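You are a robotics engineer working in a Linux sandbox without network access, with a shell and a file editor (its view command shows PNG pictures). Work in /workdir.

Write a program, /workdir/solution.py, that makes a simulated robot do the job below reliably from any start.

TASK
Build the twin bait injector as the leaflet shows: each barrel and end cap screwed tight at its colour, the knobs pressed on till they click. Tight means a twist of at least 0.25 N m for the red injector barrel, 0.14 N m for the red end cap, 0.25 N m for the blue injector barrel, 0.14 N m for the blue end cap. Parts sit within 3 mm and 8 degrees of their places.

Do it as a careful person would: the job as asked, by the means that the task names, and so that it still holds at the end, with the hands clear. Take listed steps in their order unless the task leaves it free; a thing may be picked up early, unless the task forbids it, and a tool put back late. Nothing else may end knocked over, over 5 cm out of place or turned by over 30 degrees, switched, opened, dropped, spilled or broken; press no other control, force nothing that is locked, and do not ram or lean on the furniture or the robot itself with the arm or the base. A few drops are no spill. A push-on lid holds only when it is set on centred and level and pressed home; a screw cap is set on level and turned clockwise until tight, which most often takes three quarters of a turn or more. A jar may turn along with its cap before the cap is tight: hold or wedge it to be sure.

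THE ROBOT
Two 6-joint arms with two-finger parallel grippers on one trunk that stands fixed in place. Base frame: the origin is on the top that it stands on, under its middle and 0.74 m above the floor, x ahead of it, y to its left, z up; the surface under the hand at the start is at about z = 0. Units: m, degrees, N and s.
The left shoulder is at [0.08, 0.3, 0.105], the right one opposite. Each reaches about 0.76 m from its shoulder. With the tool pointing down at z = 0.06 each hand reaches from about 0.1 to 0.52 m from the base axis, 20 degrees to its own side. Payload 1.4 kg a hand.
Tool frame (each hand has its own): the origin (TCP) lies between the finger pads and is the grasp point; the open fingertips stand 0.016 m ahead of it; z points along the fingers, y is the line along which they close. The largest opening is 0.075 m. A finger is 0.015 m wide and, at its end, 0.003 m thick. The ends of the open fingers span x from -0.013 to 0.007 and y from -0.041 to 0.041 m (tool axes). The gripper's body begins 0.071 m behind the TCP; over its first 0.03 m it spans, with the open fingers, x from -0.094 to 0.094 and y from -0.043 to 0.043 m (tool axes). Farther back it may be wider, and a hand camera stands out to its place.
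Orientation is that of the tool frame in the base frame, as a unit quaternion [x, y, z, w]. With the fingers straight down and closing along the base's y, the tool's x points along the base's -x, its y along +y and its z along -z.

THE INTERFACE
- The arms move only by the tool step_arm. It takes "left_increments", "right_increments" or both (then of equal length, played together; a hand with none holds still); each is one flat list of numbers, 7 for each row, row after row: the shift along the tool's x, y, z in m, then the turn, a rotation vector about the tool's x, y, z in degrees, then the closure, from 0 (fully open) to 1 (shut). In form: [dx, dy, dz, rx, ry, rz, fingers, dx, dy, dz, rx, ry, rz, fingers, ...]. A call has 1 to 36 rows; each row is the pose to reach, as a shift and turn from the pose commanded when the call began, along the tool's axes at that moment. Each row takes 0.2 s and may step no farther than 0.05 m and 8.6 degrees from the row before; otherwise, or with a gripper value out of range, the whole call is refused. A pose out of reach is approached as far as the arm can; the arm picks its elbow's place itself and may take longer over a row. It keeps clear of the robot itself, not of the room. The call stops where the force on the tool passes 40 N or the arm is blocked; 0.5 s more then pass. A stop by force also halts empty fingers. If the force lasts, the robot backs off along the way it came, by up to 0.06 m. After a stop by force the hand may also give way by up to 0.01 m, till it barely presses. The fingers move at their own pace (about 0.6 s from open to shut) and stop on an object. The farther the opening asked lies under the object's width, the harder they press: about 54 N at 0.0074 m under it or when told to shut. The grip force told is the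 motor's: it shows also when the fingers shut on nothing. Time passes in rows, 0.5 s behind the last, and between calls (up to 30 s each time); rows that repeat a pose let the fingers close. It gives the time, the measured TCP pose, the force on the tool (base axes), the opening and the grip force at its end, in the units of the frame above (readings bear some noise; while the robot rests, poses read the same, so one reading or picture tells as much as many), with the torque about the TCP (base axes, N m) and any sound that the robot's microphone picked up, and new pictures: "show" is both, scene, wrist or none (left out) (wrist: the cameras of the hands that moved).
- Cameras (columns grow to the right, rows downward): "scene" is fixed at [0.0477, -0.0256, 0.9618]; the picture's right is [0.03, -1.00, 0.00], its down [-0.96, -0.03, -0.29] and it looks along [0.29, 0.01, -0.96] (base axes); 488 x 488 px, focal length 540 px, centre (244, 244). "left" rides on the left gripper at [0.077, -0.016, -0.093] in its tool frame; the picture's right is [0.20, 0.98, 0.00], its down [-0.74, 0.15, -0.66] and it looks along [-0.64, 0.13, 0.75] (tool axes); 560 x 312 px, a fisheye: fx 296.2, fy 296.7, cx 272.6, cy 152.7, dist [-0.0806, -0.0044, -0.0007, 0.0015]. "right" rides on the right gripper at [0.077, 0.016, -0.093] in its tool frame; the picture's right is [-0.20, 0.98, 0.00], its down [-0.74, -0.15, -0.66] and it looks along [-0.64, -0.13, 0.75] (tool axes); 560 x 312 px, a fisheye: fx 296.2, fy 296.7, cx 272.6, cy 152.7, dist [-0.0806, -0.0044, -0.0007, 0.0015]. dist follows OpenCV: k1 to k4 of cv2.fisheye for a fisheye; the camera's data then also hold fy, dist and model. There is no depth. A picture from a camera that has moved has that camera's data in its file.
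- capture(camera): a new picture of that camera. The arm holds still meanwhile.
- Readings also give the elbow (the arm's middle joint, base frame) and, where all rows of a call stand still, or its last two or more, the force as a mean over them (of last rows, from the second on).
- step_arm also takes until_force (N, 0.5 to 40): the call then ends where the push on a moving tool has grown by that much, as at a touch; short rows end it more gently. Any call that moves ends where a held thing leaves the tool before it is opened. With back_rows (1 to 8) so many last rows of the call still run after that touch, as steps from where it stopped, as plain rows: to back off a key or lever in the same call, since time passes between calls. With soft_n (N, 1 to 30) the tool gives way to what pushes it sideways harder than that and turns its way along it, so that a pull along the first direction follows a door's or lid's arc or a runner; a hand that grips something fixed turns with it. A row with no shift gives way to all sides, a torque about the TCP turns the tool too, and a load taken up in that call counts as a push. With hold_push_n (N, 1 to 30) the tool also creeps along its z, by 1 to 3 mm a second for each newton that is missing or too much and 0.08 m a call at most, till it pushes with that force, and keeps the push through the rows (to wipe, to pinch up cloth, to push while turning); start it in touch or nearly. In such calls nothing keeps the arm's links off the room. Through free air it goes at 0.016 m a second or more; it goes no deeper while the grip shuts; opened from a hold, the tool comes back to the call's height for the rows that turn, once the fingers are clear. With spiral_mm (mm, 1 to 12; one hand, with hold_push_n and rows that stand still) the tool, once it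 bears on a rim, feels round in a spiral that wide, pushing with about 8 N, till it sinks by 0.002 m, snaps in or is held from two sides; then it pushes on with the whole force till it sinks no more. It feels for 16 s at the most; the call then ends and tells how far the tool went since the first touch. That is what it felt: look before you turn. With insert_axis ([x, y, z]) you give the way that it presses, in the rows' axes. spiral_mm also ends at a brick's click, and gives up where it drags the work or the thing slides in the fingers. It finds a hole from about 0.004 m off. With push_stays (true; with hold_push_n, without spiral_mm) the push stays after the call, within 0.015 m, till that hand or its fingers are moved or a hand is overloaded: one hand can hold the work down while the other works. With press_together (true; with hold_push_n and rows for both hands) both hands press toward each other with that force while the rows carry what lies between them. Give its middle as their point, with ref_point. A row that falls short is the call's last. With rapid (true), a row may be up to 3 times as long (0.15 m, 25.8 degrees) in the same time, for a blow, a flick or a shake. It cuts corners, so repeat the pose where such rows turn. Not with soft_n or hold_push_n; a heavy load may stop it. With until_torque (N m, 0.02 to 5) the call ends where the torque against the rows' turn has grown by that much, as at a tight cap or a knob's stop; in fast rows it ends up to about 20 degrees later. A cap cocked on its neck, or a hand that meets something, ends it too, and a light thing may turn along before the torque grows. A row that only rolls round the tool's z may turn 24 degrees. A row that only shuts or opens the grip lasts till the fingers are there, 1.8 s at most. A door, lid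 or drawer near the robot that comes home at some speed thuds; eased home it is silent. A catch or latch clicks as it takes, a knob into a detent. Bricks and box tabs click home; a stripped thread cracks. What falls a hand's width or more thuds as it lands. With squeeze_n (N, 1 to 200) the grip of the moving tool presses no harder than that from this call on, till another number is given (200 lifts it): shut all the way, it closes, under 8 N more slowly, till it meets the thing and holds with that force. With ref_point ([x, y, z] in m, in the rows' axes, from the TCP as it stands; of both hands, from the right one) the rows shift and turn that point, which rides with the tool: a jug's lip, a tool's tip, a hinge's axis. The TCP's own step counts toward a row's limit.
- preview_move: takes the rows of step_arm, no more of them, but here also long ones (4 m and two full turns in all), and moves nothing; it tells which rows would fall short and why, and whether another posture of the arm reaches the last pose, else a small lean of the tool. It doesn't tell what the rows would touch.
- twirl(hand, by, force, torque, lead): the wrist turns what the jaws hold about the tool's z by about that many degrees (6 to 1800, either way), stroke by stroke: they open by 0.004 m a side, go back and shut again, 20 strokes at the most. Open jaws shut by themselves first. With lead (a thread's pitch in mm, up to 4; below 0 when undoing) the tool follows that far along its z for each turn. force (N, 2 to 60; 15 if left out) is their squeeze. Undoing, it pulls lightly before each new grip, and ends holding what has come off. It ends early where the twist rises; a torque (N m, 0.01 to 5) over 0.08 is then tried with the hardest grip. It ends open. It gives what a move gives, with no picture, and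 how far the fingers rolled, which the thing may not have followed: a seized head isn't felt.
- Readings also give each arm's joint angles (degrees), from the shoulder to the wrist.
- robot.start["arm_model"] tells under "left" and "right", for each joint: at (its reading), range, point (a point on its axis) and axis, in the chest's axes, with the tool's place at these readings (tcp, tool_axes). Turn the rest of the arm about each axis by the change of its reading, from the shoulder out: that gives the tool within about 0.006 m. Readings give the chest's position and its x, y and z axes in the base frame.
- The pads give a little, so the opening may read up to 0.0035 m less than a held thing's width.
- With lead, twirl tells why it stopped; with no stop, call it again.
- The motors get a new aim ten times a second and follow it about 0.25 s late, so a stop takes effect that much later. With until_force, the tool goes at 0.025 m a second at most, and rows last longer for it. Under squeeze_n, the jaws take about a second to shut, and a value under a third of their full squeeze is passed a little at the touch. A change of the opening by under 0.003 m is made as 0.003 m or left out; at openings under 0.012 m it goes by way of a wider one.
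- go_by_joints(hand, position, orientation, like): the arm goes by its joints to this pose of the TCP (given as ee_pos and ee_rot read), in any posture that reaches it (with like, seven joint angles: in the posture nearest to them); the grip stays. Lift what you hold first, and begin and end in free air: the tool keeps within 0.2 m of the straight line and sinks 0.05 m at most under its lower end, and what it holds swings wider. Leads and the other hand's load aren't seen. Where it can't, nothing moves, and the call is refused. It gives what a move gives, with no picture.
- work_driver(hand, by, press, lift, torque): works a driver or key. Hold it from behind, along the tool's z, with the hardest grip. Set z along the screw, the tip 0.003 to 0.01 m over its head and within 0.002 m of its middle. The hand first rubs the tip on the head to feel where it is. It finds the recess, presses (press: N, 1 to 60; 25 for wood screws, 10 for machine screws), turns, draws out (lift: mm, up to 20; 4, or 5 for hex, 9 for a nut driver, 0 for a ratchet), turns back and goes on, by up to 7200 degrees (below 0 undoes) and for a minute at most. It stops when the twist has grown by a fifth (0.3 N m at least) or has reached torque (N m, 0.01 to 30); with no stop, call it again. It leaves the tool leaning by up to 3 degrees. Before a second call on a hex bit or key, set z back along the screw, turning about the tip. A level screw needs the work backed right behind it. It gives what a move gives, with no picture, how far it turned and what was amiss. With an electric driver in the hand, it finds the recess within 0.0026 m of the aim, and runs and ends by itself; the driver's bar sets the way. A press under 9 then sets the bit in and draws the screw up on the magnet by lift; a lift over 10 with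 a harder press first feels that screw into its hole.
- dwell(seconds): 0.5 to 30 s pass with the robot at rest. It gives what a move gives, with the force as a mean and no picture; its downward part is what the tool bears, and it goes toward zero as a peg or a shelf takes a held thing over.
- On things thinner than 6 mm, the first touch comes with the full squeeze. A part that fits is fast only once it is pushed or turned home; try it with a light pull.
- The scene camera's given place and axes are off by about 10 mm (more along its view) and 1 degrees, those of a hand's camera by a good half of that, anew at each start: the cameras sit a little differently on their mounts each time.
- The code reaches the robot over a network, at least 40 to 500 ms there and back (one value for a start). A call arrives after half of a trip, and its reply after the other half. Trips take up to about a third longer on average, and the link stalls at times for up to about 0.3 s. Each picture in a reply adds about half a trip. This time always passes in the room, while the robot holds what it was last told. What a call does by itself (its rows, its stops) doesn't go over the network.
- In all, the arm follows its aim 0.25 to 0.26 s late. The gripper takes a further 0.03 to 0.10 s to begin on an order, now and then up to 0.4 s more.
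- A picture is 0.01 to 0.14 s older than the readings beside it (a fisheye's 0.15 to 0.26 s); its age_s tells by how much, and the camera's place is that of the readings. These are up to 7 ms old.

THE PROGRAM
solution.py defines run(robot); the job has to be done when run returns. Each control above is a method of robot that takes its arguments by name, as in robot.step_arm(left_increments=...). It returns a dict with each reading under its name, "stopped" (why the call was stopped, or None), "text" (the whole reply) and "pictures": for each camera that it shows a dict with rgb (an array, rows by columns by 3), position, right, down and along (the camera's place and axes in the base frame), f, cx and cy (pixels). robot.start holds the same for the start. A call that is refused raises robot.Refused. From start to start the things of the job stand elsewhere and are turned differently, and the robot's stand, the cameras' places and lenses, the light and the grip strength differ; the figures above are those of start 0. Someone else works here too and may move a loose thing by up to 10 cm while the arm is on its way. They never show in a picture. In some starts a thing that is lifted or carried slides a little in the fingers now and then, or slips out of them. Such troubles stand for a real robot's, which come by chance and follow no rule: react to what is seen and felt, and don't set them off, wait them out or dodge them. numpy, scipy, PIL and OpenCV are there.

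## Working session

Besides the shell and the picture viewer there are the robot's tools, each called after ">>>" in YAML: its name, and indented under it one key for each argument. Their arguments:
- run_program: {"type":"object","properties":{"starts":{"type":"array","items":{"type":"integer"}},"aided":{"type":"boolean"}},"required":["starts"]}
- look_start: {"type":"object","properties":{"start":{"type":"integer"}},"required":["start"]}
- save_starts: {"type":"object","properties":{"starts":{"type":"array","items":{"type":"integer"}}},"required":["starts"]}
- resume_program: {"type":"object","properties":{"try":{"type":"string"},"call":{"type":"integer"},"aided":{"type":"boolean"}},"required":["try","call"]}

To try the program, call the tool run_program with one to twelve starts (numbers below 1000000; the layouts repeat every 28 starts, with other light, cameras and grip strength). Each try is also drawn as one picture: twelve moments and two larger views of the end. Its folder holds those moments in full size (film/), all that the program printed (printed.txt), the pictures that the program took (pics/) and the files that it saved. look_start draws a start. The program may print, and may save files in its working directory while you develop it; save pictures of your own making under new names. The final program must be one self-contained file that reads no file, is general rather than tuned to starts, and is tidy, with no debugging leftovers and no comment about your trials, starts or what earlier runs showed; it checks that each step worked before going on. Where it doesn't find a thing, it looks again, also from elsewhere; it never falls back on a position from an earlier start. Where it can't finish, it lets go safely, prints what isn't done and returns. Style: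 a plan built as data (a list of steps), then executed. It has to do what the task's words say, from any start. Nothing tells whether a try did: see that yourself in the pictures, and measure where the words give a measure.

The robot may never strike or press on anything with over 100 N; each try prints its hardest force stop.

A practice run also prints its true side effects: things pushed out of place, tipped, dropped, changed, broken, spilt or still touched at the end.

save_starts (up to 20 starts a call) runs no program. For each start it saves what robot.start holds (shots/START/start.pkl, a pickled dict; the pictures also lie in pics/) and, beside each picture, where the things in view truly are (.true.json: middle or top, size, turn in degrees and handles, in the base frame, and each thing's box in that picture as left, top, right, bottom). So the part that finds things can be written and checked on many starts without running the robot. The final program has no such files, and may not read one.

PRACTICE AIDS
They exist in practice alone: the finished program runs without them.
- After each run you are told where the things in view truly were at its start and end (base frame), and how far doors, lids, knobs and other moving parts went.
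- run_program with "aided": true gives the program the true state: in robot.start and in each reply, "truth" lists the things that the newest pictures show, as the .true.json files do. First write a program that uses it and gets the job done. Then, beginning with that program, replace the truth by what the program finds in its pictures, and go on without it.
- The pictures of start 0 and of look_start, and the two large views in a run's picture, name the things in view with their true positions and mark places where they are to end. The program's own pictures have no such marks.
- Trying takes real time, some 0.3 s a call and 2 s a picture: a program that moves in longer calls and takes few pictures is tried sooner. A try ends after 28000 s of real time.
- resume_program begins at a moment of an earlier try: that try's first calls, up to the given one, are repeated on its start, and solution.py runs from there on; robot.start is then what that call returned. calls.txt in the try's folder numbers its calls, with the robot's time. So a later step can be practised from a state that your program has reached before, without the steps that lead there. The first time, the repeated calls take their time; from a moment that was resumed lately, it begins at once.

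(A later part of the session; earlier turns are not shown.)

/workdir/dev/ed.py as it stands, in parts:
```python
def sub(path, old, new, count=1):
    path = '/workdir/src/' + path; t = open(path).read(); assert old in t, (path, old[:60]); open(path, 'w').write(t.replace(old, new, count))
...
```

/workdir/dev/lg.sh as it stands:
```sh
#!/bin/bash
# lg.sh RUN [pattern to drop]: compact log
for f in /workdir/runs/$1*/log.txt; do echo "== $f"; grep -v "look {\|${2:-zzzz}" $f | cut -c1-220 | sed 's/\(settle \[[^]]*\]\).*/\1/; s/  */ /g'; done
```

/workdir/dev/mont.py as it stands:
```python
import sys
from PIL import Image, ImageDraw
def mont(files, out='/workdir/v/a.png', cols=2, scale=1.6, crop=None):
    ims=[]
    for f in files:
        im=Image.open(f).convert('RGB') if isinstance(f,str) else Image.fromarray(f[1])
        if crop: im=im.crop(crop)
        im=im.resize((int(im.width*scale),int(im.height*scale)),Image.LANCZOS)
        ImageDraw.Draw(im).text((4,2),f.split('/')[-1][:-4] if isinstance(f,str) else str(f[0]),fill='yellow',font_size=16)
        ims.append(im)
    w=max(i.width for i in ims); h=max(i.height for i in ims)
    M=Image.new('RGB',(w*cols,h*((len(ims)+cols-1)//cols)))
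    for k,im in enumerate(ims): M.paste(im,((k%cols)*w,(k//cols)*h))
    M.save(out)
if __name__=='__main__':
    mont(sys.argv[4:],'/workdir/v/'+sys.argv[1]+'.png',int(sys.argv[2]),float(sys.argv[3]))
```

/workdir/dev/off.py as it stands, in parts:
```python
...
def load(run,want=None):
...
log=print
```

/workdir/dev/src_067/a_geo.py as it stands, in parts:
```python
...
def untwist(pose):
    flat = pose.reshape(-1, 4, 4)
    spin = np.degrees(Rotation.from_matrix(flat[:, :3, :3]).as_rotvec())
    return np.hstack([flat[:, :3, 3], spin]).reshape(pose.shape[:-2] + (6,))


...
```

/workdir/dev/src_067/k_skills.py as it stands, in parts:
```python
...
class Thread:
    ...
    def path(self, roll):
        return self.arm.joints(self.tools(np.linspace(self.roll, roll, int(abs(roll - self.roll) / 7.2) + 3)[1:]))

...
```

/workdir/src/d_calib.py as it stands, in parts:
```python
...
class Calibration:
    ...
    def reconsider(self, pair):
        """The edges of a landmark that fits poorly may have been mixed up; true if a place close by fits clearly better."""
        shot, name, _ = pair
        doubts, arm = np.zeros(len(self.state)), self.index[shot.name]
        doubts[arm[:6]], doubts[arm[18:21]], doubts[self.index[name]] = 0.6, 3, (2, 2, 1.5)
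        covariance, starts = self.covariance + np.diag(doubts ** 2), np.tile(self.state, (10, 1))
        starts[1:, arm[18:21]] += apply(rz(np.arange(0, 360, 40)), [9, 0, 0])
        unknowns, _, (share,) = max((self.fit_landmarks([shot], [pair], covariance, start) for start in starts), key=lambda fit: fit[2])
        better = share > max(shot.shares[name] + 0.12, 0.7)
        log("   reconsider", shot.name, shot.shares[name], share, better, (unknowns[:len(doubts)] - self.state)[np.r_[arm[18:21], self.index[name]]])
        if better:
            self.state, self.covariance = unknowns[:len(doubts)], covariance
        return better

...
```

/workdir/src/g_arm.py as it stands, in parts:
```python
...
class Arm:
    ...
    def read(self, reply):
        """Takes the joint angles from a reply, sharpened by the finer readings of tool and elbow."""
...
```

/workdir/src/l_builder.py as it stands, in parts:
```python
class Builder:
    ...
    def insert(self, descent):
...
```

```bash
cd /workdir; cat src/h_parts.py
```

```text
# ---------------------------------------------------------------- the parts


class Kind:
    """What parts of one sort share: their shape, their tilt when lying, and how far their colour can be trusted."""

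    def __init__(self, name, shape, lying=None, round=True, symmetric=False, matt=1.0):
        self.name, self.shape, self.round, self.symmetric, self.matt = name, shape, round, symmetric, matt
        self.rests = np.array([0, 180] + ([lying] if lying else []))
        self.skin = skin(shape.solids, 4.0)
        self.height = shape.corners[:, 2].max()
        core = thinned((shape.points - 0.9 * shape.outward)[norm(shape.one - shape.two) > 0], shape.radius / (3 if round else 7))
        self.core = core[shape.distance(core) > -2]
        self.rim = thinned(shape.corners, 5.0)

    def flipped(self, pose):
        return pose @ shift(z=self.height) @ rx(180)

    def tidy(self, pose):
        """The same pose with a round part's y axis level, and a symmetric part's top up."""
        if self.symmetric and pose[2, 2] < 0:
            pose = self.flipped(pose)
        if self.round:
            pose = shift(*pose[:3, 3]) @ rz(heading(pose[:3, 2])) @ ry(angle_between(pose[:3, 2], UP))
        return pose

    def levelled(self, pose):
        """The pose made exactly upright or upside down, if it nearly is."""
        if abs(pose[2, 2]) < 0.997:
            return pose
        return about(apply(pose, self.shape.centre), turning(pose[:3, 2], np.sign(pose[2, 2]) * UP)) @ pose

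    def motion(self, before, after):
        """The least motion that takes the part from one pose to another that it looks the same in."""
        spin = turning(before[:3, 2], after[:3, 2]) if self.round else after @ inv(before)
        middles = [apply(pose, self.shape.centre) for pose in (before, after)]
        return frame(spin[:3, :3], middles[1]) @ shift(*-middles[0])


KINDS = {
    "insert": Kind("insert", INSERT, 68), "ring": Kind("ring", RING, symmetric=True), "rod": Kind("rod", ROD, 94, matt=0.4),
    "knob": Kind("knob", KNOB, 90), "brace": Kind("brace", BRACE, round=False, symmetric=True),
    "link": Kind("link", LINK, round=False, symmetric=True),
    **{f"{colour} barrel": Kind("barrel", barrel_shape(colour), 94) for colour in ("red", "blue")},
    **{f"{colour} cap": Kind("cap", cap_shape(colour)) for colour in ("red", "blue")}}


def shots_of(point, shots, most):
    """The shots that show a point best."""
    showing = [shot for shot in shots if sample(shot.mask, shot.pixels(point)[None])[0] > 0.5]
    return sorted(showing, key=lambda shot: norm(shot.camera[:3, 3] - point))[:most]


def coverage(kind, poses, shots):
    """How much of the part, at each of the poses, falls on its colour; what is hidden counts half."""
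    points, total = apply(poses, kind.core).astype(np.float32), 0.0
    for shot in shots:
        uv = shot.pixels(points)
        total = total + np.mean(sample(shot.mask, uv) * (sample(shot.layer(kind.shape.colour), uv) - 0.5), -1)
    return 0.5 + total / len(shots)


def spill(kind, pose, shots):
    """How much of the rim just outside the part has its colour too."""
    coloured = area = 0.0
    for shot in shots:
        inside = shot.silhouette([(kind.shape, pose)])
        rim = (cv2.dilate(inside, np.ones((9, 9))) - cv2.dilate(inside, np.ones((3, 3)))) * (shot.mask > 0)
        coloured, area = coloured + np.sum(rim * shot.layer(kind.shape.colour)) / 255, area + rim.sum()
    return coloured / (area + 1)


def hole_votes(kind, pose, shots, end, around):
    """Votes for a small hole in the top (end 1) or the bottom (end -1), and none in the other end."""
    for height, facing in ((0, -1), (kind.height, 1)):
        for shot in shots:
            if facing * pose[:3, 2] @ unit(shot.camera[:3, 3] - pose[:3, 3]) > 0.35:
                middle, face = (np.median(shot.colours(shot.pixels(apply(pose, circle(r, height)))), 0) for r in (1.2, around))
                yield end * facing * (2 * ramp(norm(middle - face) / (norm(face) + 1e-6), 0.15, 0.45) - 1)


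def collar_votes(kind, pose, shots):
    """Votes for a barrel's collar being nearer to its bottom than to its top."""
    for shot in shots:
        across = unit(np.cross(UP, apply(inv(pose), shot.camera[:3, 3])))
        for side in (17.9, -17.9):
            uv = shot.pixels(apply(pose, side * across + np.array([[31, 33, 35], [54, 52, 50]])[..., None] * UP))
            lower, upper = sample(shot.layer(kind.shape.colour), uv).mean(1)
            yield (lower - upper) * sample(shot.mask, uv).min()


def right_way_up(kind, pose, shots):
    """The evidence, from -1 to 1, that the part's ends are not the other way round."""
    if kind.name == "barrel":
        return np.clip(sum(collar_votes(kind, pose, shots)), -1, 1)
    holes = {"knob": (-1, 5.6), "cap": (1, 12)}
    return np.clip(sum(hole_votes(kind, pose, shots, *holes[kind.name])), -1, 1) if kind.name in holes else 0.0


def gap_below(kind, poses, ground):
    points = apply(poses, kind.rim)
    return np.min(points[..., 2] - ground.height(points), -1)


def guess_poses(kind, place, shots, ground):
    """Resting poses near a place in which the part covers its colour best, the likeliest first."""
    random, centre, size = np.random.default_rng(0), kind.shape.centre, kind.shape.radius
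    if kind.round:
        turns = [ry(0), ry(180)] * 2 + [rz(yaw + tilt) @ ry(tilt) for yaw in range(0, 360, 60) for tilt in (50, 80, 100)]
    else:
        turns = [rz(yaw) @ rx(roll) for roll in (0, 0, 90) for yaw in range(0, 180, 20)]
    poses = shift(*place) @ np.array(turns)
    poses[:, 2, 3] -= gap_below(kind, poses @ shift(*-centre), ground)
    for scale in np.geomspace(1, 0.08, 14):
        steps = random.normal(size=(len(poses), 9, 6)) * scale * [*[3 + size / 5] * 3, *[12 if kind.round else 4] * 2, 12]
        steps[:, 0], steps[:, 1:5, 3:], steps[:2, :, 3:] = 0, 0, 0
        tries = poses[:, None] @ twist(steps)
        tries[:, 3:7, 2, 3] -= gap_below(kind, tries[:, 3:7] @ shift(*-centre), ground)
        scores = coverage(kind, tries @ shift(*-centre), shots)
        scores -= 0.01 * np.maximum(np.abs(gap_below(kind, tries @ shift(*-centre), ground)) - 1.5, 0)
        poses, best = tries[np.arange(len(tries)), scores.argmax(1)], scores.max(1)
    return [(best[k], poses[k] @ shift(*-centre)) for k in np.argsort(-best)]


def identify(kind, place, shots, others, ground, known=()):
    """The poses that a part near a place may have, each with its merit, the best first."""
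    guesses, starts, axis = guess_poses(kind, place, shots, ground), [], 2 if kind.round else 0
    for score, pose in sorted(guesses, key=lambda guess: abs(guess[1][2, 2]) < 0.9999):
        if score > guesses[0][0] - 0.06 and all(abs(pose[:3, axis] @ other[:3, axis]) < 0.92 for other in starts):
            starts.append(pose)
    fits = [fit_pose(kind.shape, pose, shots, others, (3, 3, 3, 15, 15, 15), (5, 4, 3, 2, 1.5)) for pose in [*known, *starts]]
    if not kind.symmetric:
        fits += [fit_pose(kind.shape, kind.flipped(pose), shots, others, (3, 3, 3, 12, 12, 12), (4, 3, 2, 1.5))
                 for pose, _ in sorted(fits, key=lambda fit: -fit[1])[:5]]
    merits = [share * (1.05 - 0.55 * kind.matt) + kind.matt * (coverage(kind, pose, shots) - 0.5 - spill(kind, pose, shots) / 4)
              - 0.01 * max(abs(gap_below(kind, pose, ground)) - 2, 0) + 0.08 * right_way_up(kind, pose, shots)
              - 0.05 * ramp(np.abs(angle_between(pose[:3, 2], UP) - kind.rests).min(), 4, 12) for pose, share in fits]
    return [(merits[k], kind.tidy(fits[k][0])) for k in np.argsort(merits)[::-1]]


def seek_part(kind, shots, others, ground, trust):
    """The best fit of a part at the places that have most of its colour, weighed by the trust in each place."""
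    blur = kind.shape.radius / 2.5 / CELL
    tint = trust * np.max([cv2.GaussianBlur(floor_map(shots, kind.shape.colour, z), (0, 0), blur) for z in (10, 22, 33)], 0)
    best, least = (0.0, None), max(0.3 * tint.max(), 0.05)
    for _ in range(5):
        if tint.max() < least or best[0] > 0.6:
            break
        cell = np.unravel_index(tint.argmax(), tint.shape)
        place = np.append(GRID[cell], 18)
        tint[norm(GRID - place[:2]) < kind.shape.radius + 8] = 0
        showing = shots_of(place, shots, 4)
        if showing:
            merit, pose = identify(kind, place, showing, others, ground)[0]
            best = max(best, (merit * trust[cell], pose), key=lambda fit: fit[0])
    return best


class Part:
    """One part of the injector: where it lies, and its seat in the block's frame.

    Its guides are groups of parts that show where that seat is, the surest group first.
    It has been brought from when it is taken to its seat until it is set down on the table again.
    """

    def __init__(self, name, kind, side, seat, home=None, guides=()):
        self.name, self.kind, self.side, self.seat, self.home = name, KINDS[kind], side, seat, home
        self.guides = guides
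        self.pose = self.fitted = None
        self.handled, self.brought, self.missed_at = False, False, []

    @property
    def centre(self):
        return apply(self.pose, self.kind.shape.centre)


def parts_list():
    parts = []
    for colour, side in (("red", "left"), ("blue", "right")):
        x, inner = -BOSS_X * SIDES[side], 38 * SIDES[side]
        parts += [Part(f"{colour} barrel", f"{colour} barrel", side, shift(x, 0, 37.6)),
                  Part(f"{colour} cap", f"{colour} cap", side, shift(x, 0, 113.4), guides=[[f"rod at {colour}"], [f"{colour} barrel"]]),
                  Part(f"ring at {colour}", "ring", side, shift(x, 0, BODY_TOP), shift(-inner, -35, 21)),
                  Part(f"rod at {colour}", "rod", side, shift(x, 0, 57.2), shift(inner, 88, BOARD_TOP), [[f"{colour} barrel"]])]
    parts += [Part("brace", "brace", "left", shift(z=79.8), shift(0, -92, 20), [["red barrel", "blue barrel"]]),
              Part("link", "link", "right", shift(z=149.2), shift(0, -92, 20), [["rod at red", "rod at blue"], ["red cap", "blue cap"]])]
    for colour, side in (("red", "left"), ("blue", "right")):
        x = -BOSS_X * SIDES[side]
        parts += [Part(f"insert at {colour}", "insert", side, shift(x, 0, 37.8)),
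                  Part(f"knob at {colour}", "knob", side, shift(x, 0, 157.2), guides=[[f"rod at {colour}"], [f"{colour} cap", "link"]])]
    return {part.name: part for part in parts}
```

```bash
cd /workdir; sed -n 583,598p runs/071_start128/log.txt | cut -c1-200; ls runs/071_start128/pics | awk -F_ '$1>=799 && $1<=862' | tr '\n' ' '; cat dev/crop.py; grep -n "LINK\b\|BRACE\b" src/b_shapes.py; grep -n "def board_shape" -A32 src/b_shapes.py
```

```text
 799  2076  110 STEP fit link
 801  2083  110   look {'right board': 0.94} [208.43 -11.16 -89.91]
 803  2088  110   look {'right board': 1.0} [208.42 -11.14 -89.91]
 803  2088  111 inspect link 2 0.42 0.23 [ 289.33 -250.19   20.5 ] 0.1 66.51
 805  2093  111   look {'right board': 0.98} [208.42 -11.13 -89.91]
 805  2093  111 inspect link 3 0.5 0.21 [ 289.41 -250.15   20.47] 0.15 147.47
 807  2102  112   look {'right board': 0.98} [208.43 -11.13 -89.91]
 807  2102  112 inspect link 4 0.5 0.25 [ 289.45 -250.19   20.52] 0.34 151.75
 807  2102  112 plan link right 0.89 True [208.43 -11.13 149.2 ] [   2.05    0.     11.8    -0.   -165.     -0.  ]
 809  2107  112   look {'block': 0.92, 'right board': 0.91} [208.34 -11.1  -89.91]
 809  2107  112 take link 0.76 [-0.   -0.    0.01] [ 0.39  0.35 -0.54]
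 811  2112  112   settle [ 0.15  0.36 -0.81] [ 0.27  0.06 -0.38 -0.09 -0.12  0.08]
 812  2115  112   gripped 7.2 35.2 19.8 [  -0.27    0.      0.8     0.17   -0.   -180.  ]
 812  2115  112 TROUBLE fit link Failure('the link was not gripped') 
 855  2214  115   seek link 0.47 [ 305.44 -243.27   32.13]
 855  2214  115 STEP fit link
804_right.json 804_right.png 810_right.json 810_right.png 818_right.json 818_right.png 825_right.json 825_right.png 834_right.json 834_right.png 841_right.json 841_right.png 851_right.json 851_right.png # crop.py run n1,n2,.. x y z [half] [zoom]: crops of these shots about a base-frame point
exec(open('/workdir/dev/off.py').read())
ns=[int(v) for v in sys.argv[2].split(',')]; cal,S,D=load(sys.argv[1],lambda n:n in ns); P=np.array(sys.argv[3:6],float); h=int(sys.argv[6]) if len(sys.argv)>6 else 55; z=float(sys.argv[7]) if len(sys.argv)>7 else 3; ims=[]
for s in S:
    if s.n in ns:
        im=np.pad(np.clip(s.raw*s.gains,0,255).astype(np.uint8),((h,h),(h,h),(0,0))); c=np.clip(s.pixels(P).astype(int),0,[559,311])
        im=np.ascontiguousarray(cv2.resize(im[c[1]:c[1]+2*h,c[0]:c[0]+2*h],None,fx=z,fy=z,interpolation=cv2.INTER_CUBIC)); cv2.putText(im,'%d %s'%(s.n,s.name[0]),(5,18),0,.6,(255,255,0),2); ims.append(im)
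k=min(len(ims),4); ims+=[ims[0]*0]*(-len(ims)%k)
cv2.imwrite('/workdir/v/a.png',np.vstack([np.hstack(ims[i:i+k]) for i in range(0,len(ims),k)])[...,::-1])
138:BRACE = Shape([np.vstack([cylinder(22, 0, 8, x=x) for x in (-34, 34)])], "dark",
140:LINK = Shape([box(-46, 46, -9.9, 9.9, 0, 8)], "pale",
98:def board_shape(side):
99-    """A parts board with its pegs, sockets and rests."""
100-    inner, outer = 38 * side, -38 * side
101-    fittings = [(17, 19, inner, 88), (9, 24, inner, -35), (3, 18, inner, 26),
102-                (11.5, 24, outer, 88), (16, 18, outer, 26), (15, 21, outer, -35), (11.6, 22.5, outer, -35)]
103-    return Shape([box(-75, 75, -117.5, 117.5, 0, BOARD_TOP), box(-45, 45, -100, -84, 0, 20)]
104-                 + [cylinder(radius, 0, top, x, y) for radius, top, x, y in fittings], "off table",
105-                 [(rectangle(-75, 75, -117.5, 117.5, BOARD_TOP), 1, "off table")], edged=0, spacing=6.0)
106-
107-
108-SLAB = Shape([box(-75, 75, -117.5, 117.5, 0, BOARD_TOP), box(-45, 45, -100, -84, 0, 20)], edged=0)
109-
110-
111-def sockets_shape(side):
112-    return Shape([cylinder(17, 12, 19, 38 * side, 88), cylinder(9, 12, 24, 38 * side, -35)], "black", edged=0)
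113-
114-
115-BLOCK_MARKS = [Shape([box(-6, 6, -44, -24, 14, 27)], "brass", edged=0),
116-               Shape([box(-58, -28, -46, -30, 9, 11)], "red", edged=0), Shape([box(28, 58, -46, -30, 9, 11)], "blue", edged=0)]
117-SOCKETS = {name: sockets_shape(side) for name, side in SIDES.items()}
118-CARD = np.array([(0, 210, 0), (0, -210, 0), (150, -210, 280), (150, 210, 280)], float)
119-LEAFLET = Shape([np.vstack([CARD, CARD[:2] + [205, 0, 0]])], "off table", [(CARD, 1, "off table")], edged=0, spacing=10.0)
120-ARM_FOOT = [box(-20, 120, 240, 360, 0, 150), box(-20, 115, 190, 410, 0, 12)]
121-MAST = Shape([cylinder(60, 0, 600)] + [solid * [1, side, 1] for solid in ARM_FOOT for side in (1, -1)], edged=0)
122-
123-
124-def barrel_shape(colour):
125-    return Shape([cylinder(16.35, 0, 85), cylinder(19.2, 29.6, 41.7)], colour,
126-                 [(circle(13, 85), 1, ""), (circle(14.6, 0), -1, "")])
127-
128-
129-def cap_shape(colour):
130-    return Shape([cylinder(20.8, 0.4, 16)], colour, [(circle(6.5, 16), 1, ""), (circle(17.5, 0.4), -1, "")])
```

```bash
cd /workdir; ls runs/071_start128 | head -30 | tr '\n' ' '; sed -n 805,822p runs/071_start128/calls.txt | cut -c1-220; python3 - <<'E'
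import cv2,numpy as np
a=[cv2.imread('/workdir/runs/071_start128/pics/%s.png'%n) for n in ('804_right','810_right')]
cv2.imwrite('/workdir/v/b.png',np.vstack([cv2.resize(x,None,fx=1.6,fy=1.6) for x in a]))
E
python3 dev/crop.py 071_start128 801,803,807,809,857,859,900,902 295 -250 24 75 2
```

```text
calls.txt ck_123.pkl ck_161.pkl ck_192.pkl ck_226.pkl ck_286.pkl ck_344.pkl ck_404.pkl ck_437.pkl ck_472.pkl ck_50.pkl ck_509.pkl ck_554.pkl ck_63.pkl ck_656.pkl ck_697.pkl ck_799.pkl ck_92.pkl film film.png log.txt pics printed.txt shots.pkl solution.py 805 2093.1 s capture
806 2101.8 s step_arm
807 2102.2 s capture
808 2106.6 s step_arm
809 2107.0 s capture
810 2109.2 s step_arm
811 2112.5 s step_arm
812 2115.4 s step_arm
813 2116.8 s step_arm
814 2121.2 s step_arm
815 2125.6 s step_arm
816 2126.7 s go_by_joints
817 2127.8 s go_by_joints
818 2133.0 s step_arm
819 2133.4 s capture
820 2136.1 s step_arm
821 2136.5 s capture
822 2139.5 s step_arm
```

View /workdir/v/a.png

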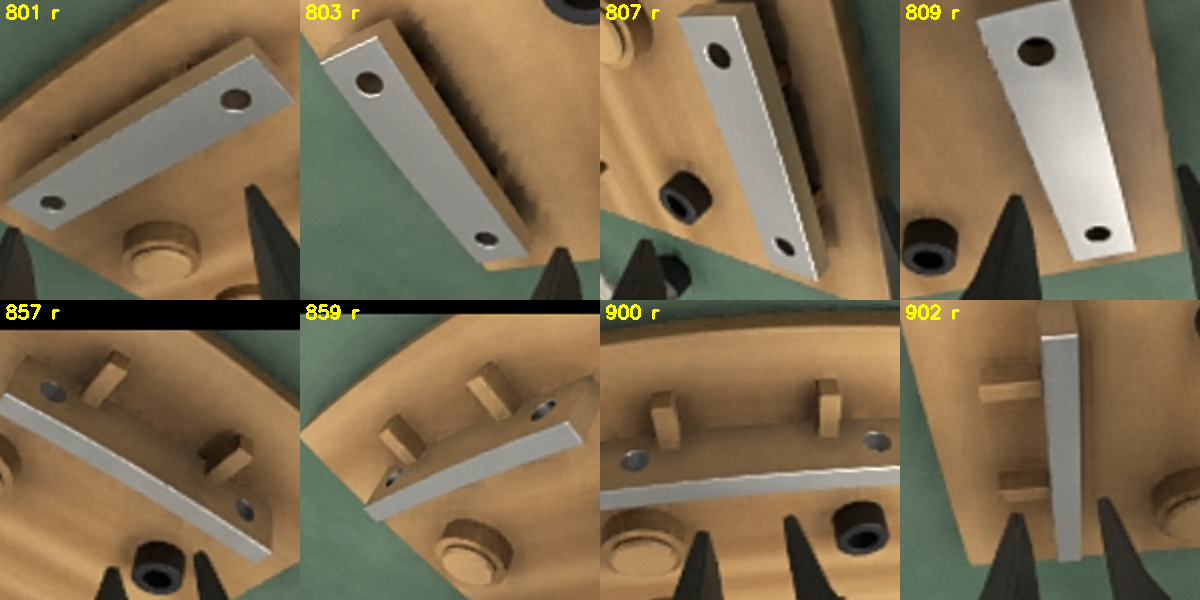

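```bash
cd /workdir; cat dev/off.py; cat > /tmp/q.py <<'E'
exec(open('/workdir/dev/off.py').read())
import glob
cal,S,D=load('071_start128',lambda n:n in (807,809,819))
for s in S:
    if s.n in (807,809,819):
        print(s.n,s.opening,s.q,untwist(s.tool),[(t['name'],np.round(np.array(t['centre'])*1000,1),t.get('tilt'),t.get('turn')) for t in s.truth if 'link' in t['name']])
for run in sorted(glob.glob('/workdir/runs/071*')+glob.glob('/workdir/runs/067*')):
    L=open(run+'/log.txt').read().split('\n')
    for i,l in enumerate(L):
        if 'plan link' in l:
            g=[x for x in L[i:i+12] if 'gripped' in x][:1]
            print(run[-12:],' '.join(l.split()[3:]),'|',' '.join(g[0].split()[3:]) if g else '')
E
python3 /tmp/q.py | cut -c1-250
```

```text
import sys,glob,pickle,time; sys.path.insert(0,'/workdir/dev')
for _f in sorted(glob.glob('/workdir/src/[a-y]_*.py')): exec(compile(open(_f).read(),_f,'exec'))
from mont import mont
np.set_printoptions(precision=2,suppress=True,linewidth=200)
def overlay(shot,items,s=2,crop=None,others=[]):
    im=cv2.resize(np.clip(shot.raw*shot.gains,0,255).astype(np.uint8),None,fx=s,fy=s,interpolation=cv2.INTER_CUBIC); U=[]
    fing=[(a,inv(shot.camera)@b) for a,b in fingers_at(shot.tool,shot.opening)+others]
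    for k,(shape,pose) in enumerate(items):
        view=inv(shot.camera)@pose; ch,ol=shot.visible_edges(shape,view,fing); uv=shot.project(apply(view,shape.points[ch])); U.append(uv)
        for (u,v),o in zip(uv,ol): cv2.circle(im,(int(((u+.5)*s-.5)*8),int(((v+.5)*s-.5)*8)),7,(255,0,255) if o else (0,255,255),-1,cv2.LINE_AA,3)
    if crop:
        c=(shot.pixels(apply(items[0][1],items[0][0].centre))*s).astype(int); im=np.pad(im,((crop,crop),(crop,crop),(0,0))); c=np.clip(c,0,[560*s,312*s]).astype(int); im=im[c[1]:c[1]+2*crop,c[0]:c[0]+2*crop]
    return np.ascontiguousarray(im)
def ray(s,u,v):
    p=(np.array([u,v],float)-s.middle)/s.focal; r=norm(p); a=r
    k1,k2,k3,k4=s.distortion
    for i in range(20): q=a*a; a=r/(1+q*(k1+q*(k2+q*(k3+q*k4))))
    return s.camera[:3,:3]@np.r_[np.sin(a)*p/r,np.cos(a)]
def hit(s,u,v,z=0):
    d=ray(s,u,v); o=s.camera[:3,3]; return o+d*(z-o[2])/d[2]
def tri(*obs):
    A=0;b=0
    for s,u,v in obs: d=ray(s,u,v); P=np.eye(3)-np.outer(d,d); A=A+P; b=b+P@s.camera[:3,3]
    return np.linalg.solve(A,b)
def load(run,want=None):
    D=pickle.load(open(glob.glob('/workdir/runs/%s*'%run)[0]+'/shots.pkl','rb') if not run.startswith('/') else open(run+'/shots.pkl','rb')); S=[]
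    P=sorted((f for f in glob.glob(glob.glob('/workdir/runs/%s*'%run)[0]+'/pics/*.png') if 'scene' not in f),key=lambda f:int(f.split('/')[-1].split('_')[0]))[-len(D['shots']):]
    for d,f in zip(D['shots'],P):
        if want is not None and not want(d['n']): continue
        if 'raw' not in d: d['raw']=cv2.imread(f)[...,::-1]; assert d['name'] in f.split('/')[-1]
        s=Shot.__new__(Shot); s.__dict__.update(d); s.mask=None; s.raw=np.ascontiguousarray(s.raw); s.gains=np.ones(3) if s.gains is None else s.gains; s.layers={}; s.shares={}; S.append(s)
    cal=Calibration(); cal.state,cal.covariance,cal.known=D['cal']
    return cal,S,D
def bench_from(run):
    _,S,D=load(run); b=Bench.__new__(Bench); b.calibration=Calibration(); b.parts=parts_list(); b.arms={}; b.fixed=[(MAST,np.eye(4))]; b.clutter=np.zeros(EXTENT,np.float32)
    for s in S:
        if s.tag=='park': b.calibration.fit_fingers(s)
    b.overview=[s for s in S if s.tag=='survey']
    for s in b.overview: s.settle(*b.calibration.place(s,b.calibration.state))
    b.understand(b.overview); return b,S,D
def use(n): t=open('/workdir/dev/%s.py'%n).read(); exec(t[:t.rindex('\nif __name')].replace("exec(open('/workdir/dev/off.py').read())",''),globals())
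class _R: pass
def bench_ck(run, n, start=24):
    D=pickle.load(open(glob.glob('/workdir/runs/%s*/ck_%d.pkl'%(run,n))[0],'rb')); r=_R(); r.start=pickle.load(open('/workdir/shots/%d/start.pkl'%start,'rb')); B=Builder(r); b=B.bench; c=b.calibration
    c.state,c.covariance,c.known=D['cal']; b.fixed=[(MAST,np.eye(4)),(LEAFLET,D['fixed'])]; b.clutter=D['clutter'].astype(np.float32)
    if b.clutter.shape!=tuple(EXTENT): b.clutter=np.kron(b.clutter,np.ones((CELL,CELL),np.float32))
    for k,d in D['parts'].items(): d.pop('guides',0); b.parts[k].__dict__.update(d)
    for k,d in D['arms'].items(): b.arms[k].__dict__.update(d); b.arms[k].held=b.parts[d['held']] if d['held'] else None
    return B,b
log=print
807 53.0 [ 46.97 -39.93 154.45  33.46 -28.37  42.89] [ 256.98 -247.16   65.39  -92.96  111.64  -33.8 ] [('link bar', array([ 291., -246.,   24.]), 0, None)]
809 36.0 [ 13.52  -8.81 126.87  56.37  13.14  69.25] [ 282.92 -252.74   59.04 -109.35  128.62   14.89] [('link bar', array([ 291., -246.,   24.]), 0, None)]
819 53.0 [  3.94   5.17  90.19  80.27  39.62 -80.34] [ 351.68  459.35  231.51  -91.93 -122.19  -45.94] [('link bar', array([ 300., -245.,   22.]), 90, None)]
067_start101 plan link right 0.72 True [193.84 -7.38 149.2 ] [ 2.55 0. 11.64 -0. -160. -0. ] | gripped 19.3 22.0 19.8 [ 0.14 0. 0.13 0. -0.09 0. ]
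067_start102 plan link right 1.11 True [207.01 5.96 149.2 ] [ 2.05 0. 11.8 -0. -165. -0. ] | gripped 19.1 25.6 19.8 [ -0.01 0. -0.46 0.1 0. 180. ]
067_start104 plan link right -7.13 False [ 278. -506. 0.5] [ 10.71 0. 24.59 0. 155. 0. ] | gripped 19.6 24.0 19.8 [-0.22 0. 0.33 0. 0.11 0. ]
067_start104 plan link right -4.47 False [ 278. -506. 0.5] [ 3. 0. 18. 0. 180. 0.] | gripped 19.2 23.1 19.8 [ -0.35 0. -0.2 0.01 0. 180. ]
067_start104 plan link right -4.31 False [ 278. -506. 0.5] [ 3. 0. 18. 0. 180. 0.] | gripped 19.2 22.8 19.8 [-0.28 0. -0.79 0. 0.05 0. ]
067_start104 plan link right -4.31 False [ 278. -506. 0.5] [ 3. 0. 18. 0. 180. 0.] | gripped 19.2 23.2 19.8 [-0.02 0. -0.91 0. 0.02 0. ]
067_start104 plan link right -10.92 False [ 278. -506. 0.5] [ 13.84 0. 34.41 0. 140. 0. ] | gripped 19.6 20.0 19.8 [ -1.79 0. -1.37 0.97 0. 180. ]
067_start104 plan link right -4.3 False [ 278. -506. 0.5] [ 3. 0. 18. 0. 180. 0.] | gripped 19.2 22.8 19.8 [ 0.18 0. 1.42 0. -0.51 0. ]
067_start104 plan link right 0.52 True [210.57 -2.53 149.2 ] [ 2.57 0. 18.73 -0. -165. -0. ] | gripped 19.4 20.9 19.8 [-1.79 0. 1.28 0. 0.45 0. ]
/067_start85 plan link right 0.82 True [211.92 42.03 149.2 ] [ 2.55 0. 11.64 -0. -160. -0. ] | gripped 19.5 21.7 19.8 [ 0.1 0. 0.84 0.43 -0. -180. ]
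/067_start88 plan link right 0.85 True [206.36 -40.88 149.2 ] [ 2.55 0. 11.64 -0. -160. -0. ] | gripped 19.6 20.8 19.8 [-0.22 0. 0.26 0. -0.01 0. ]
/067_start90 plan link right 0.75 True [210.7 44.69 149.2 ] [ 2.55 0. 11.64 -0. -160. -0. ] | gripped 19.4 23.6 19.8 [ -0.22 0. 0.73 0.2 0. 180. ]
/067_start91 plan link right 0.35 True [207.07 6.01 149.2 ] [ 2.05 0. 11.8 -0. -165. -0. ] | gripped 19.4 21.9 19.8 [ 0.97 0. 1.15 0.46 -0. -180. ]
/067_start94 plan link right -2.23 True [208.28 -8.7 149.2 ] [ 4.73 0. 15.06 -0. -155. -0. ] | gripped 19.2 25.8 19.8 [ 0.42 0. 0.24 0.3 0. 180. ]
/067_start96 plan link right 1.0 True [207.48 -10.06 149.2 ] [ 2.05 0. 11.8 -0. -165. -0. ] | gripped 19.2 25.0 19.8 [ -0.43 0. 0.67 0.17 -0. -180. ]
/067_start98 plan link right 1.19 True [206.87 -49.93 149.2 ] [ 2.05 0. 11.8 -0. -165. -0. ] | gripped 19.4 25.7 19.8 [-0.01 0. 0.74 0. -0.05 0. ]
/067_start99 plan link right 1.07 True [208.42 -39.42 149.2 ] [ 2.05 0. 11.8 -0. -165. -0. ] | gripped 19.2 21.6 19.8 [0.15 0. 0.32 0. 0.04 0. ]
/067_start99 plan link right -1.6 True [208.58 -38.83 149.2 ] [ 17.06 0. 14.85 -0. -165. -0. ] | gripped 19.1 20.5 19.8 [-0.83 0. -0.21 0. 0.16 0. ]
071_start105 plan link right 0.7 True [208.87 -39.04 149.2 ] [ 2.05 0. 11.8 -0. -165. -0. ] | gripped 19.3 24.9 19.8 [ 0.25 0. 1.23 0. -0.29 0. ]
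071_start107 plan link right -6.62 False [ 322. -154. 0.5] [ 10.25 0. 18.28 0. 175. 0. ] | gripped 19.4 21.8 19.8 [ 0.79 0. 0.97 0. -0.15 0. ]
071_start107 plan link right -1.15 True [209.13 -26.13 149.2 ] [ 5.74 0. 19.52 -0. -160. -0. ] | gripped 19.0 21.3 19.8 [-0.34 0. -1.17 0. 0.06 0. ]
071_start108 plan link right -7.43 False [ 250. -502. 0.5] [ 11.86 0. 23.65 0. 160. 0. ] | gripped 19.5 23.2 19.8 [ -0.65 0. 0.13 0.31 -0. -180. ]
071_start108 plan link right -0.46 True [208.36 23.54 149.2 ] [ 3.24 0. 18.52 -0. -160. -0. ] | gripped 19.1 23.1 19.8 [ 0.47 0. -0.48 0.16 -0. -180. ]
071_start114 plan link right -5.0 False [ 334. -178. 0.5] [ -5.39 0. 16.88 0. 170. 0. ] | gripped 19.3 22.0 19.8 [-0.29 0. 0.98 0. 0.12 0. ]
071_start114 plan link right -0.38 True [207.25 -48.52 149.2 ] [ 3.24 0. 18.52 -0. -160. -0. ] | gripped 19.0 21.1 19.8 [-0.27 0. -0.45 0. 0.27 0. ]
071_start117 plan link right 0.93 True [206.5 39.53 149.2 ] [ 2.55 0. 11.64 -0. -160. -0. ] | gripped 19.5 26.0 19.8 [ 1.12 0. 1.1 0. -0.19 0. ]
071_start120 plan link right 0.77 True [207.85 25.56 149.2 ] [ 2.55 0. 11.64 -0. -160. -0. ] | gripped 19.4 24.1 19.8 [ -0.17 0. 0.16 0.05 0. 180. ]
071_start128 plan link right 0.89 True [208.43 -11.13 149.2 ] [ 2.05 0. 11.8 -0. -165. -0. ] | gripped 7.2 35.2 19.8 [ -0.27 0. 0.8 0.17 -0. -180. ]
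071_start137 plan link right -6.4 False [ 366. -366. 0.5] [ -2.24 0. 18.52 0. 160. 0. ] | gripped 19.1 22.7 19.8 [-0.44 0. 0.14 0. -0.23 0. ]
071_start137 plan link right -0.78 True [205.5 21.41 149.2 ] [ 3.24 0. 18.52 -0. -160. -0. ] | gripped 19.1 23.3 19.8 [-0.52 0. 0.15 0. 0.2 0. ]
071_start138 plan link right 0.78 True [208.41 26.18 149.2 ] [ 2.55 0. 11.64 -0. -160. -0. ] | gripped 19.5 21.9 19.8 [ 0.22 0. 0.28 0.62 -0. -180. ]
```

```bash
cd /workdir; cat dev/replay.py; cat /tmp/cmp.py; ls runs/071_start106/ck* runs/071_start125/ck* runs/071_start138/ck* | tr '\n' ' '; cat dev/at.py dev/x6.py; grep -n "def shows" -B2 -A12 src/c_vision.py
```

```text
# replay.py RUN ck last: the calibration over the run's looks from a checkpoint on
import os; os.environ['OMP_NUM_THREADS']=os.environ['OPENBLAS_NUM_THREADS']='1'
exec(open('/workdir/dev/off.py').read())
import re
run,ck,last=sys.argv[1],int(sys.argv[2]),int(sys.argv[3]); out=[]
def log(*a): out.append('(%s)'%' '.join(str(np.round(x,2)) if not isinstance(x,str) else x[:2].strip() for x in a[2:4]+a[5:]) if a[4] else '')
old={}
for l in open(glob.glob('/workdir/runs/%s*/log.txt'%run)[0]):
    m=re.search(r"^ *(\d+) .*look .*'block': ([\d.]+)",l)
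    if m: old[int(m.group(1))]=float(m.group(2))
cks=sorted(int(f.split('_')[-1][:-4]) for f in glob.glob('/workdir/runs/%s*/ck_*.pkl'%run))
B,b=bench_ck(run,ck); c=b.calibration; cal,S,D=load(run,lambda n:ck<n<=last and n in old); at=ck; t0=time.time()
for s in S:
    k=max(k for k in cks if k<s.n)
    if k!=at: at=k; b=bench_ck(run,k)[1]
    c.loosen('block',(.2,.2,.1)); c.update([s],b.loose()); out.append('%d%s %.2f>%.2f'%(s.n,s.name[0],old[s.n],s.shares.get('block',-1)))
print(' '.join(o for o in out if o)); print(c.state[60:],time.time()-t0)
import sys,re
for l in sys.stdin:
    o=[]
    for m in re.finditer(r'\([^)]*\)|(\d+)([lr]) ([\d.]+)>([-\d.]+)',l):
        if m.group(1) is None: o.append(re.sub(' +',' ',m.group(0)))
        elif min(float(m.group(3)),abs(float(m.group(4))))<.7: o.append(m.group(0).replace('0.','.'))
    print(' '.join(o) if o else l.strip()[-200:])
runs/071_start106/ck_208.pkl runs/071_start106/ck_284.pkl runs/071_start106/ck_419.pkl runs/071_start106/ck_456.pkl runs/071_start106/ck_50.pkl runs/071_start106/ck_551.pkl runs/071_start106/ck_621.pkl runs/071_start106/ck_670.pkl runs/071_start106/ck_69.pkl runs/071_start106/ck_779.pkl runs/071_start106/ck_854.pkl runs/071_start106/ck_928.pkl runs/071_start106/ck_952.pkl runs/071_start125/ck_175.pkl runs/071_start125/ck_209.pkl runs/071_start125/ck_334.pkl runs/071_start125/ck_365.pkl runs/071_start125/ck_50.pkl runs/071_start125/ck_63.pkl runs/071_start138/ck_1032.pkl runs/071_start138/ck_1061.pkl runs/071_start138/ck_1179.pkl runs/071_start138/ck_1217.pkl runs/071_start138/ck_1309.pkl runs/071_start138/ck_1346.pkl runs/071_start138/ck_1398.pkl runs/071_start138/ck_1428.pkl runs/071_start138/ck_1537.pkl runs/071_start138/ck_1579.pkl runs/071_start138/ck_1582.pkl runs/071_start138/ck_364.pkl runs/071_start138/ck_393.pkl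 runs/071_start138/ck_457.pkl runs/071_start138/ck_489.pkl runs/071_start138/ck_50.pkl runs/071_start138/ck_70.pkl runs/071_start138/ck_832.pkl runs/071_start138/ck_888.pkl runs/071_start138/ck_938.pkl runs/071_start138/ck_998.pkl def at(robot, run, ck, n):
    B, b = resumed(robot, run, ck); REC.n = n
    for a in b.arms.values(): a.aim, a.tracked, a.opening = a.q.copy(), False, a.width
    return B, b
def run(robot):
    B, b = at(robot, '067_start95', 120, 204); p = b.parts['ring at red']; p.handled = p.brought = True; p.pose = None
    try:
        for a in b.arms.values(): a.retrack()
        B.clear_hands(); log(execute(PLAN[4:6], B))
    finally: save_shots(b)
47-        self.tool, self.camera = tool, camera
48-
49:    def shows(self, landmark):
50-        return self.shares.get(landmark, 0) > 0.55
51-
52-    @property
53-    def askew(self):
54-        """Whether landmarks are in sight and none of them fits well."""
55-        return max(self.shares.values(), default=1) < 0.68
56-
57-    def colours(self, uv):
58-        return sample(self.raw.astype(np.float32), uv, cv2.INTER_CUBIC) * self.gains
59-
60-    def every_pixel(self):
61-        return np.moveaxis(np.indices(self.raw.shape[:2], np.float32)[::-1], 0, -1)
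```

```bash
cd /workdir; python3 - <<'E'
import sys; sys.path.insert(0,'/workdir/dev')
from ed import *
sub('d_calib.py','''        doubts, arm = np.zeros(len(self.state)), self.index[shot.name]
        doubts[arm[:6]], doubts[arm[18:21]], doubts[self.index[name]] = 0.6, 3, (2, 2, 1.5)
''','''        doubts, arm = np.zeros(len(self.state)), self.index[shot.name]
        doubts[arm[:24]] = self.ARM_SIGMA[:24] * np.repeat([0.4, 0.5, 0, 1], 6)
        doubts[self.index[name]], doubts[self.index[f"{shot.name} board"]] = (1, 1, 0.7), (3, 3, 1)
''')
E
(python3 dev/replay.py 071_start106 69 700 | tail -2 | python3 /tmp/cmp.py > /tmp/o1.txt &  python3 dev/replay.py 071_start125 63 500 | tail -2 | python3 /tmp/cmp.py > /tmp/o2.txt; wait); cat /tmp/o1.txt /tmp/o2.txt
```

```text
(0.54 0.81 [-0.32 -0.18 -1.85 0.05 0.05 -0.11]) 84l .50>.80 89l .48>.77 101l .46>.75 107l .45>.81 118l .54>.77 126l .49>.90 128l .49>.88 181l .38>.76 301l .20>.79 306l .34>.74 313l .43>.92 315l .39>.89 320l .33>.98 329l .36>1.00 331l .26>.99 336l .37>.88 348l .43>.92 350l .29>.89 355l .17>.92 367l .29>.90 369l .20>.88 503l .63>.94 510l .68>.97 513l .62>.72 521l .62>.69 529l .64>.70 534l .63>.69 539l .62>.70
[ 208.95   29.23   89.89  355.18  287.77  270.7   307.95 -186.67  279.21] 12.58184552192688
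(0.7 0.98 [-1.29 1.95 -0.08 0.14 -0.23 -0.2 ]) 67r .48>.98 (0.56 0.7 [ 1.67 -0.25 -0.21 -0.17 0.02 -0.37]) 86r .57>.65 88l .51>.71 91r .29>.66 92l .48>.73 100r .50>.85 162l .55>.87 166l .54>.77 174l .59>.82 192l .51>.86 196l .53>.87 208l .57>.73 226l .55>.88 228r .98>.68 231l .56>.88 232r .97>.68 238l .61>.89 240l .61>.90 (0.64 0.81 [-1.06 -0.3 -0.18 0.12 0.03 0.13]) 242r .95>.69 245l .55>.81 259l .54>.80 261l .55>.81 314l .61>.84 319l .67>.93 330l .65>.92 333l .55>.83 353l .60>.91 357l .54>.86 364l .56>.89 383l .57>.73 391l .56>.72 403l .58>.76 413l .60>.80 415l .60>.79 468l .64>.76 471r .98>.68
[ 207.57  -46.36  -89.37  358.28  110.8   254.94  323.63 -389.06  269.41] 10.766016006469727
```

```bash
cd /workdir; dev/lg.sh 071_start115 "guides\|settle\|CHECKP\|stroke\|  seek\|inspect" | sed -n 1,70p | cut -c1-170
```

```text
== /workdir/runs/071_start115/log.txt
 0 0 1 STEP look around
 50 102 25 STEP bring block
 50 102 25 block right [ -20. 0. 31. -177.78 0. 28.16] [419.5 40.81 188.69] [210. 0. 24. -0. -0. -90.]
 58 153 25 set down [207.63 1.13 -89.76]
 63 160 26 STEP fit insert at red
 68 176 28 plan insert at red left -15.02 False [311.32 460.68 9.42] [ 1.07 0. 10.18 0. -35. 0. ]
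 70 185 28 take insert at red 0.63 [-0. -0. 0.] [ 0.4 -0.4 -0.28]
 73 193 28 gripped 8.9 20.5 9.8 [-0.11 0. -0.34 0. -0.18 0. ]
 75 196 28 held 0.87 [ 0.82 0.14 -0.59 -0.05 -2.57 0.01]
 78 204 29 held 0.78 [-0.77 -0.14 0.18 -0.1 2.04 0.01]
 86 222 30 plan insert at red left -2.88 True [208.32 35.35 40.8 ] [ 11.6 0. 24.29 -0. -145. -0. ]
 88 228 30 take insert at red 0.84 [-0.61 -0.18 0.77] [-0.31 0.08 -0.15]
 92 240 31 gripped 16.8 14.1 17.8 [ 0.72 0. -1.13 0. 0.03 0. ]
 94 243 31 held 0.79 [-0.04 0.32 0.18 0.06 -0.23 0. ]
 99 256 31 held 0.73 [ 1.18 -0.02 0.22 -0.09 0.28 0. ]
 103 261 32 held 0.7 [-1.32 -0.23 -0.04 -0.03 0.41 0. ]
 106 271 32 dipped 11 -6.32 [-0.58 0.98 0.31 0.07 0.98 -0.03]
 107 273 32 lowered -0.23 [-0.39 0.4 0.3 -0.22 -0.18 0.02]
 111 278 32 check insert at red 0.73 [ 0.23 0.59 0.13 1.28 0.41 -0.03] ('T', [196, 36, 48], 0)
 112 284 32 STEP fit insert at blue
 121 308 37 plan insert at blue right -14.57 False [ 315.32 -452.68 9.42] [ 1.14 0. 10.23 0. -40. 0. ]
 123 316 37 take insert at blue 0.69 [-0. -0. -0.] [-1.88 0.68 -0.48]
 127 328 37 gripped 8.9 15.0 9.8 [-0.04 0. -0.06 0. -0.03 0. ]
 129 331 37 held 0.74 [ 0.11 -0.32 -0.33 -0.06 -2.25 -0. ]
 132 340 38 held 0.78 [-2.57 0.85 0.45 1.5 2.33 -0.05]
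 140 359 42 plan insert at blue right -10.27 False [ 315.32 -452.68 9.42] [ 11.46 0. 11.96 -0. -95. -0. ]
 142 367 42 take insert at blue 0.76 [ 0.14 -0.13 -0.39] [ 0.49 0.15 -0.56]
 145 376 42 gripped 17.2 14.9 17.8 [-0.58 0. 0.56 0. 0.14 0. ]
 147 379 43 held 0.82 [-0.81 -0.07 0.97 0.04 1.66 0.01]
 150 383 43 held 0.76 [ 0.1 0.16 -0.3 -0.02 0.2 0.01]
 158 403 47 plan insert at blue right -10.27 False [ 315.32 -452.68 9.42] [ 11.46 0. 11.96 -0. -95. -0. ]
 160 412 47 take insert at blue 0.72 [-0.3 0.3 -0.48] [ 0.53 0.12 -0.66]
 163 420 47 gripped 17.2 14.0 17.8 [-0.34 0. -0.06 0. 0.1 0. ]
 165 423 47 held 0.74 [-0.45 0.17 0.62 0.09 1.64 0.01]
 168 428 48 held 0.76 [-0.1 0.16 0.09 0.09 0.19 0.01]
 176 447 53 plan insert at blue right -10.27 False [ 315.32 -452.68 9.42] [ 11.46 0. 11.96 -0. -95. -0. ]
 178 458 54 take insert at blue 0.72 [-0.38 0.4 -0.62] [ 0.45 -0.03 -0.44]
 181 466 54 gripped 17.2 13.8 17.8 [-0.64 0. -0.06 0. -0.04 0. ]
 183 469 54 held 0.81 [-0.06 0. 0.48 0.06 1.49 0. ]
 186 474 54 held 0.77 [0.11 0.38 0.58 0.06 0.58 0. ]
 194 493 59 plan insert at blue right -10.27 False [ 315.32 -452.68 9.42] [ 11.46 0. 11.96 -0. -95. -0. ]
 196 503 60 take insert at blue 0.76 [-0.24 0.24 -0.03] [ 0.51 -0.17 -0.61]
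 200 515 60 gripped 17.2 14.6 17.8 [-0.15 0. -0.04 0. -0.38 0. ]
 202 518 60 held 0.8 [-0.08 0.31 0.22 0.09 1.32 0. ]
 205 522 60 held 0.79 [-0.07 -0.06 -0.18 0.06 0.68 0. ]
 213 542 65 plan insert at blue right -10.27 False [ 315.32 -452.68 9.42] [ 11.46 0. 11.96 -0. -95. -0. ]
 215 552 65 take insert at blue 0.7 [-0.51 0.51 -0. ] [ 0.31 0.04 -0.6 ]
 218 560 65 gripped 17.2 12.9 17.8 [ 0.62 0. -0.15 0. -0.08 0. ]
 220 563 65 held 0.74 [ 0.01 -0.12 0.66 0.04 1.36 0. ]
 223 568 66 held 0.72 [ 0.4 0.28 0.13 0.03 -0.09 0.01]
 227 578 66 TROUBLE fit insert at blue Failure('the insert at blue could not be taken the right way') 
 270 673 69 STEP fit insert at blue
 274 683 72 plan insert at blue right -9.79 False [ 315.32 -452.68 9.42] [ 11.5 0. 11. -0. -90. -0. ]
 276 690 72 take insert at blue 0.75 [-0.17 0.18 0.55] [ 0.18 -0.31 -0.53]
 279 698 72 gripped 17.2 12.6 17.8 [ 0.9 0. -0.44 0. 0.06 0. ]
 281 701 72 held 0.79 [ 0.11 -0.03 0.4 0.07 0.01 0. ]
 284 706 72 held 0.74 [ 0.26 0.32 0.09 0.06 -0.27 0. ]
 292 723 75 plan insert at blue right -9.93 False [340.68 -71.32 9.42] [-14.5 0. 11. 0. 90. 0. ]
 294 732 76 take insert at blue 0.75 [ 0.2 -0.19 -0.7 ] [-0.07 -0.08 -0.02]
 297 740 76 gripped 17.2 14.1 17.8 [-0.37 0. -0.09 0. 0.05 0. ]
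 299 743 76 held 0.86 [-0.08 -0.55 -0.63 -0.09 1.61 0. ]
 302 752 76 held 0.85 [-0.05 0.29 -1.4 0. -0.24 -0. ]
 310 772 80 plan insert at blue right -9.04 False [ 328.68 -452.68 9.42] [-14.5 0. 11. 0. 90. 0. ]
 312 780 80 take insert at blue 0.82 [-0.25 0.28 1.2 ] [ 0.26 0.18 -0.47]
 316 792 81 gripped 16.8 13.7 17.8 [-0.56 0. 0.47 0. 0.07 0. ]
 318 795 81 held 0.8 [-0.65 0.07 -0.68 0.02 0.96 -0. ]
 321 802 81 held 0.84 [ 0.18 0.13 1.15 -0.23 -0.12 0. ]
 329 821 83 plan insert at blue right -7.97 True [208.19 -33.65 40.8 ] [-11.52 0. 23.02 0. 135. 0. ]
 331 826 83 take insert at blue 0.86 [-0.29 -0.28 -0.44] [-1.06 1.01 0.82]
```

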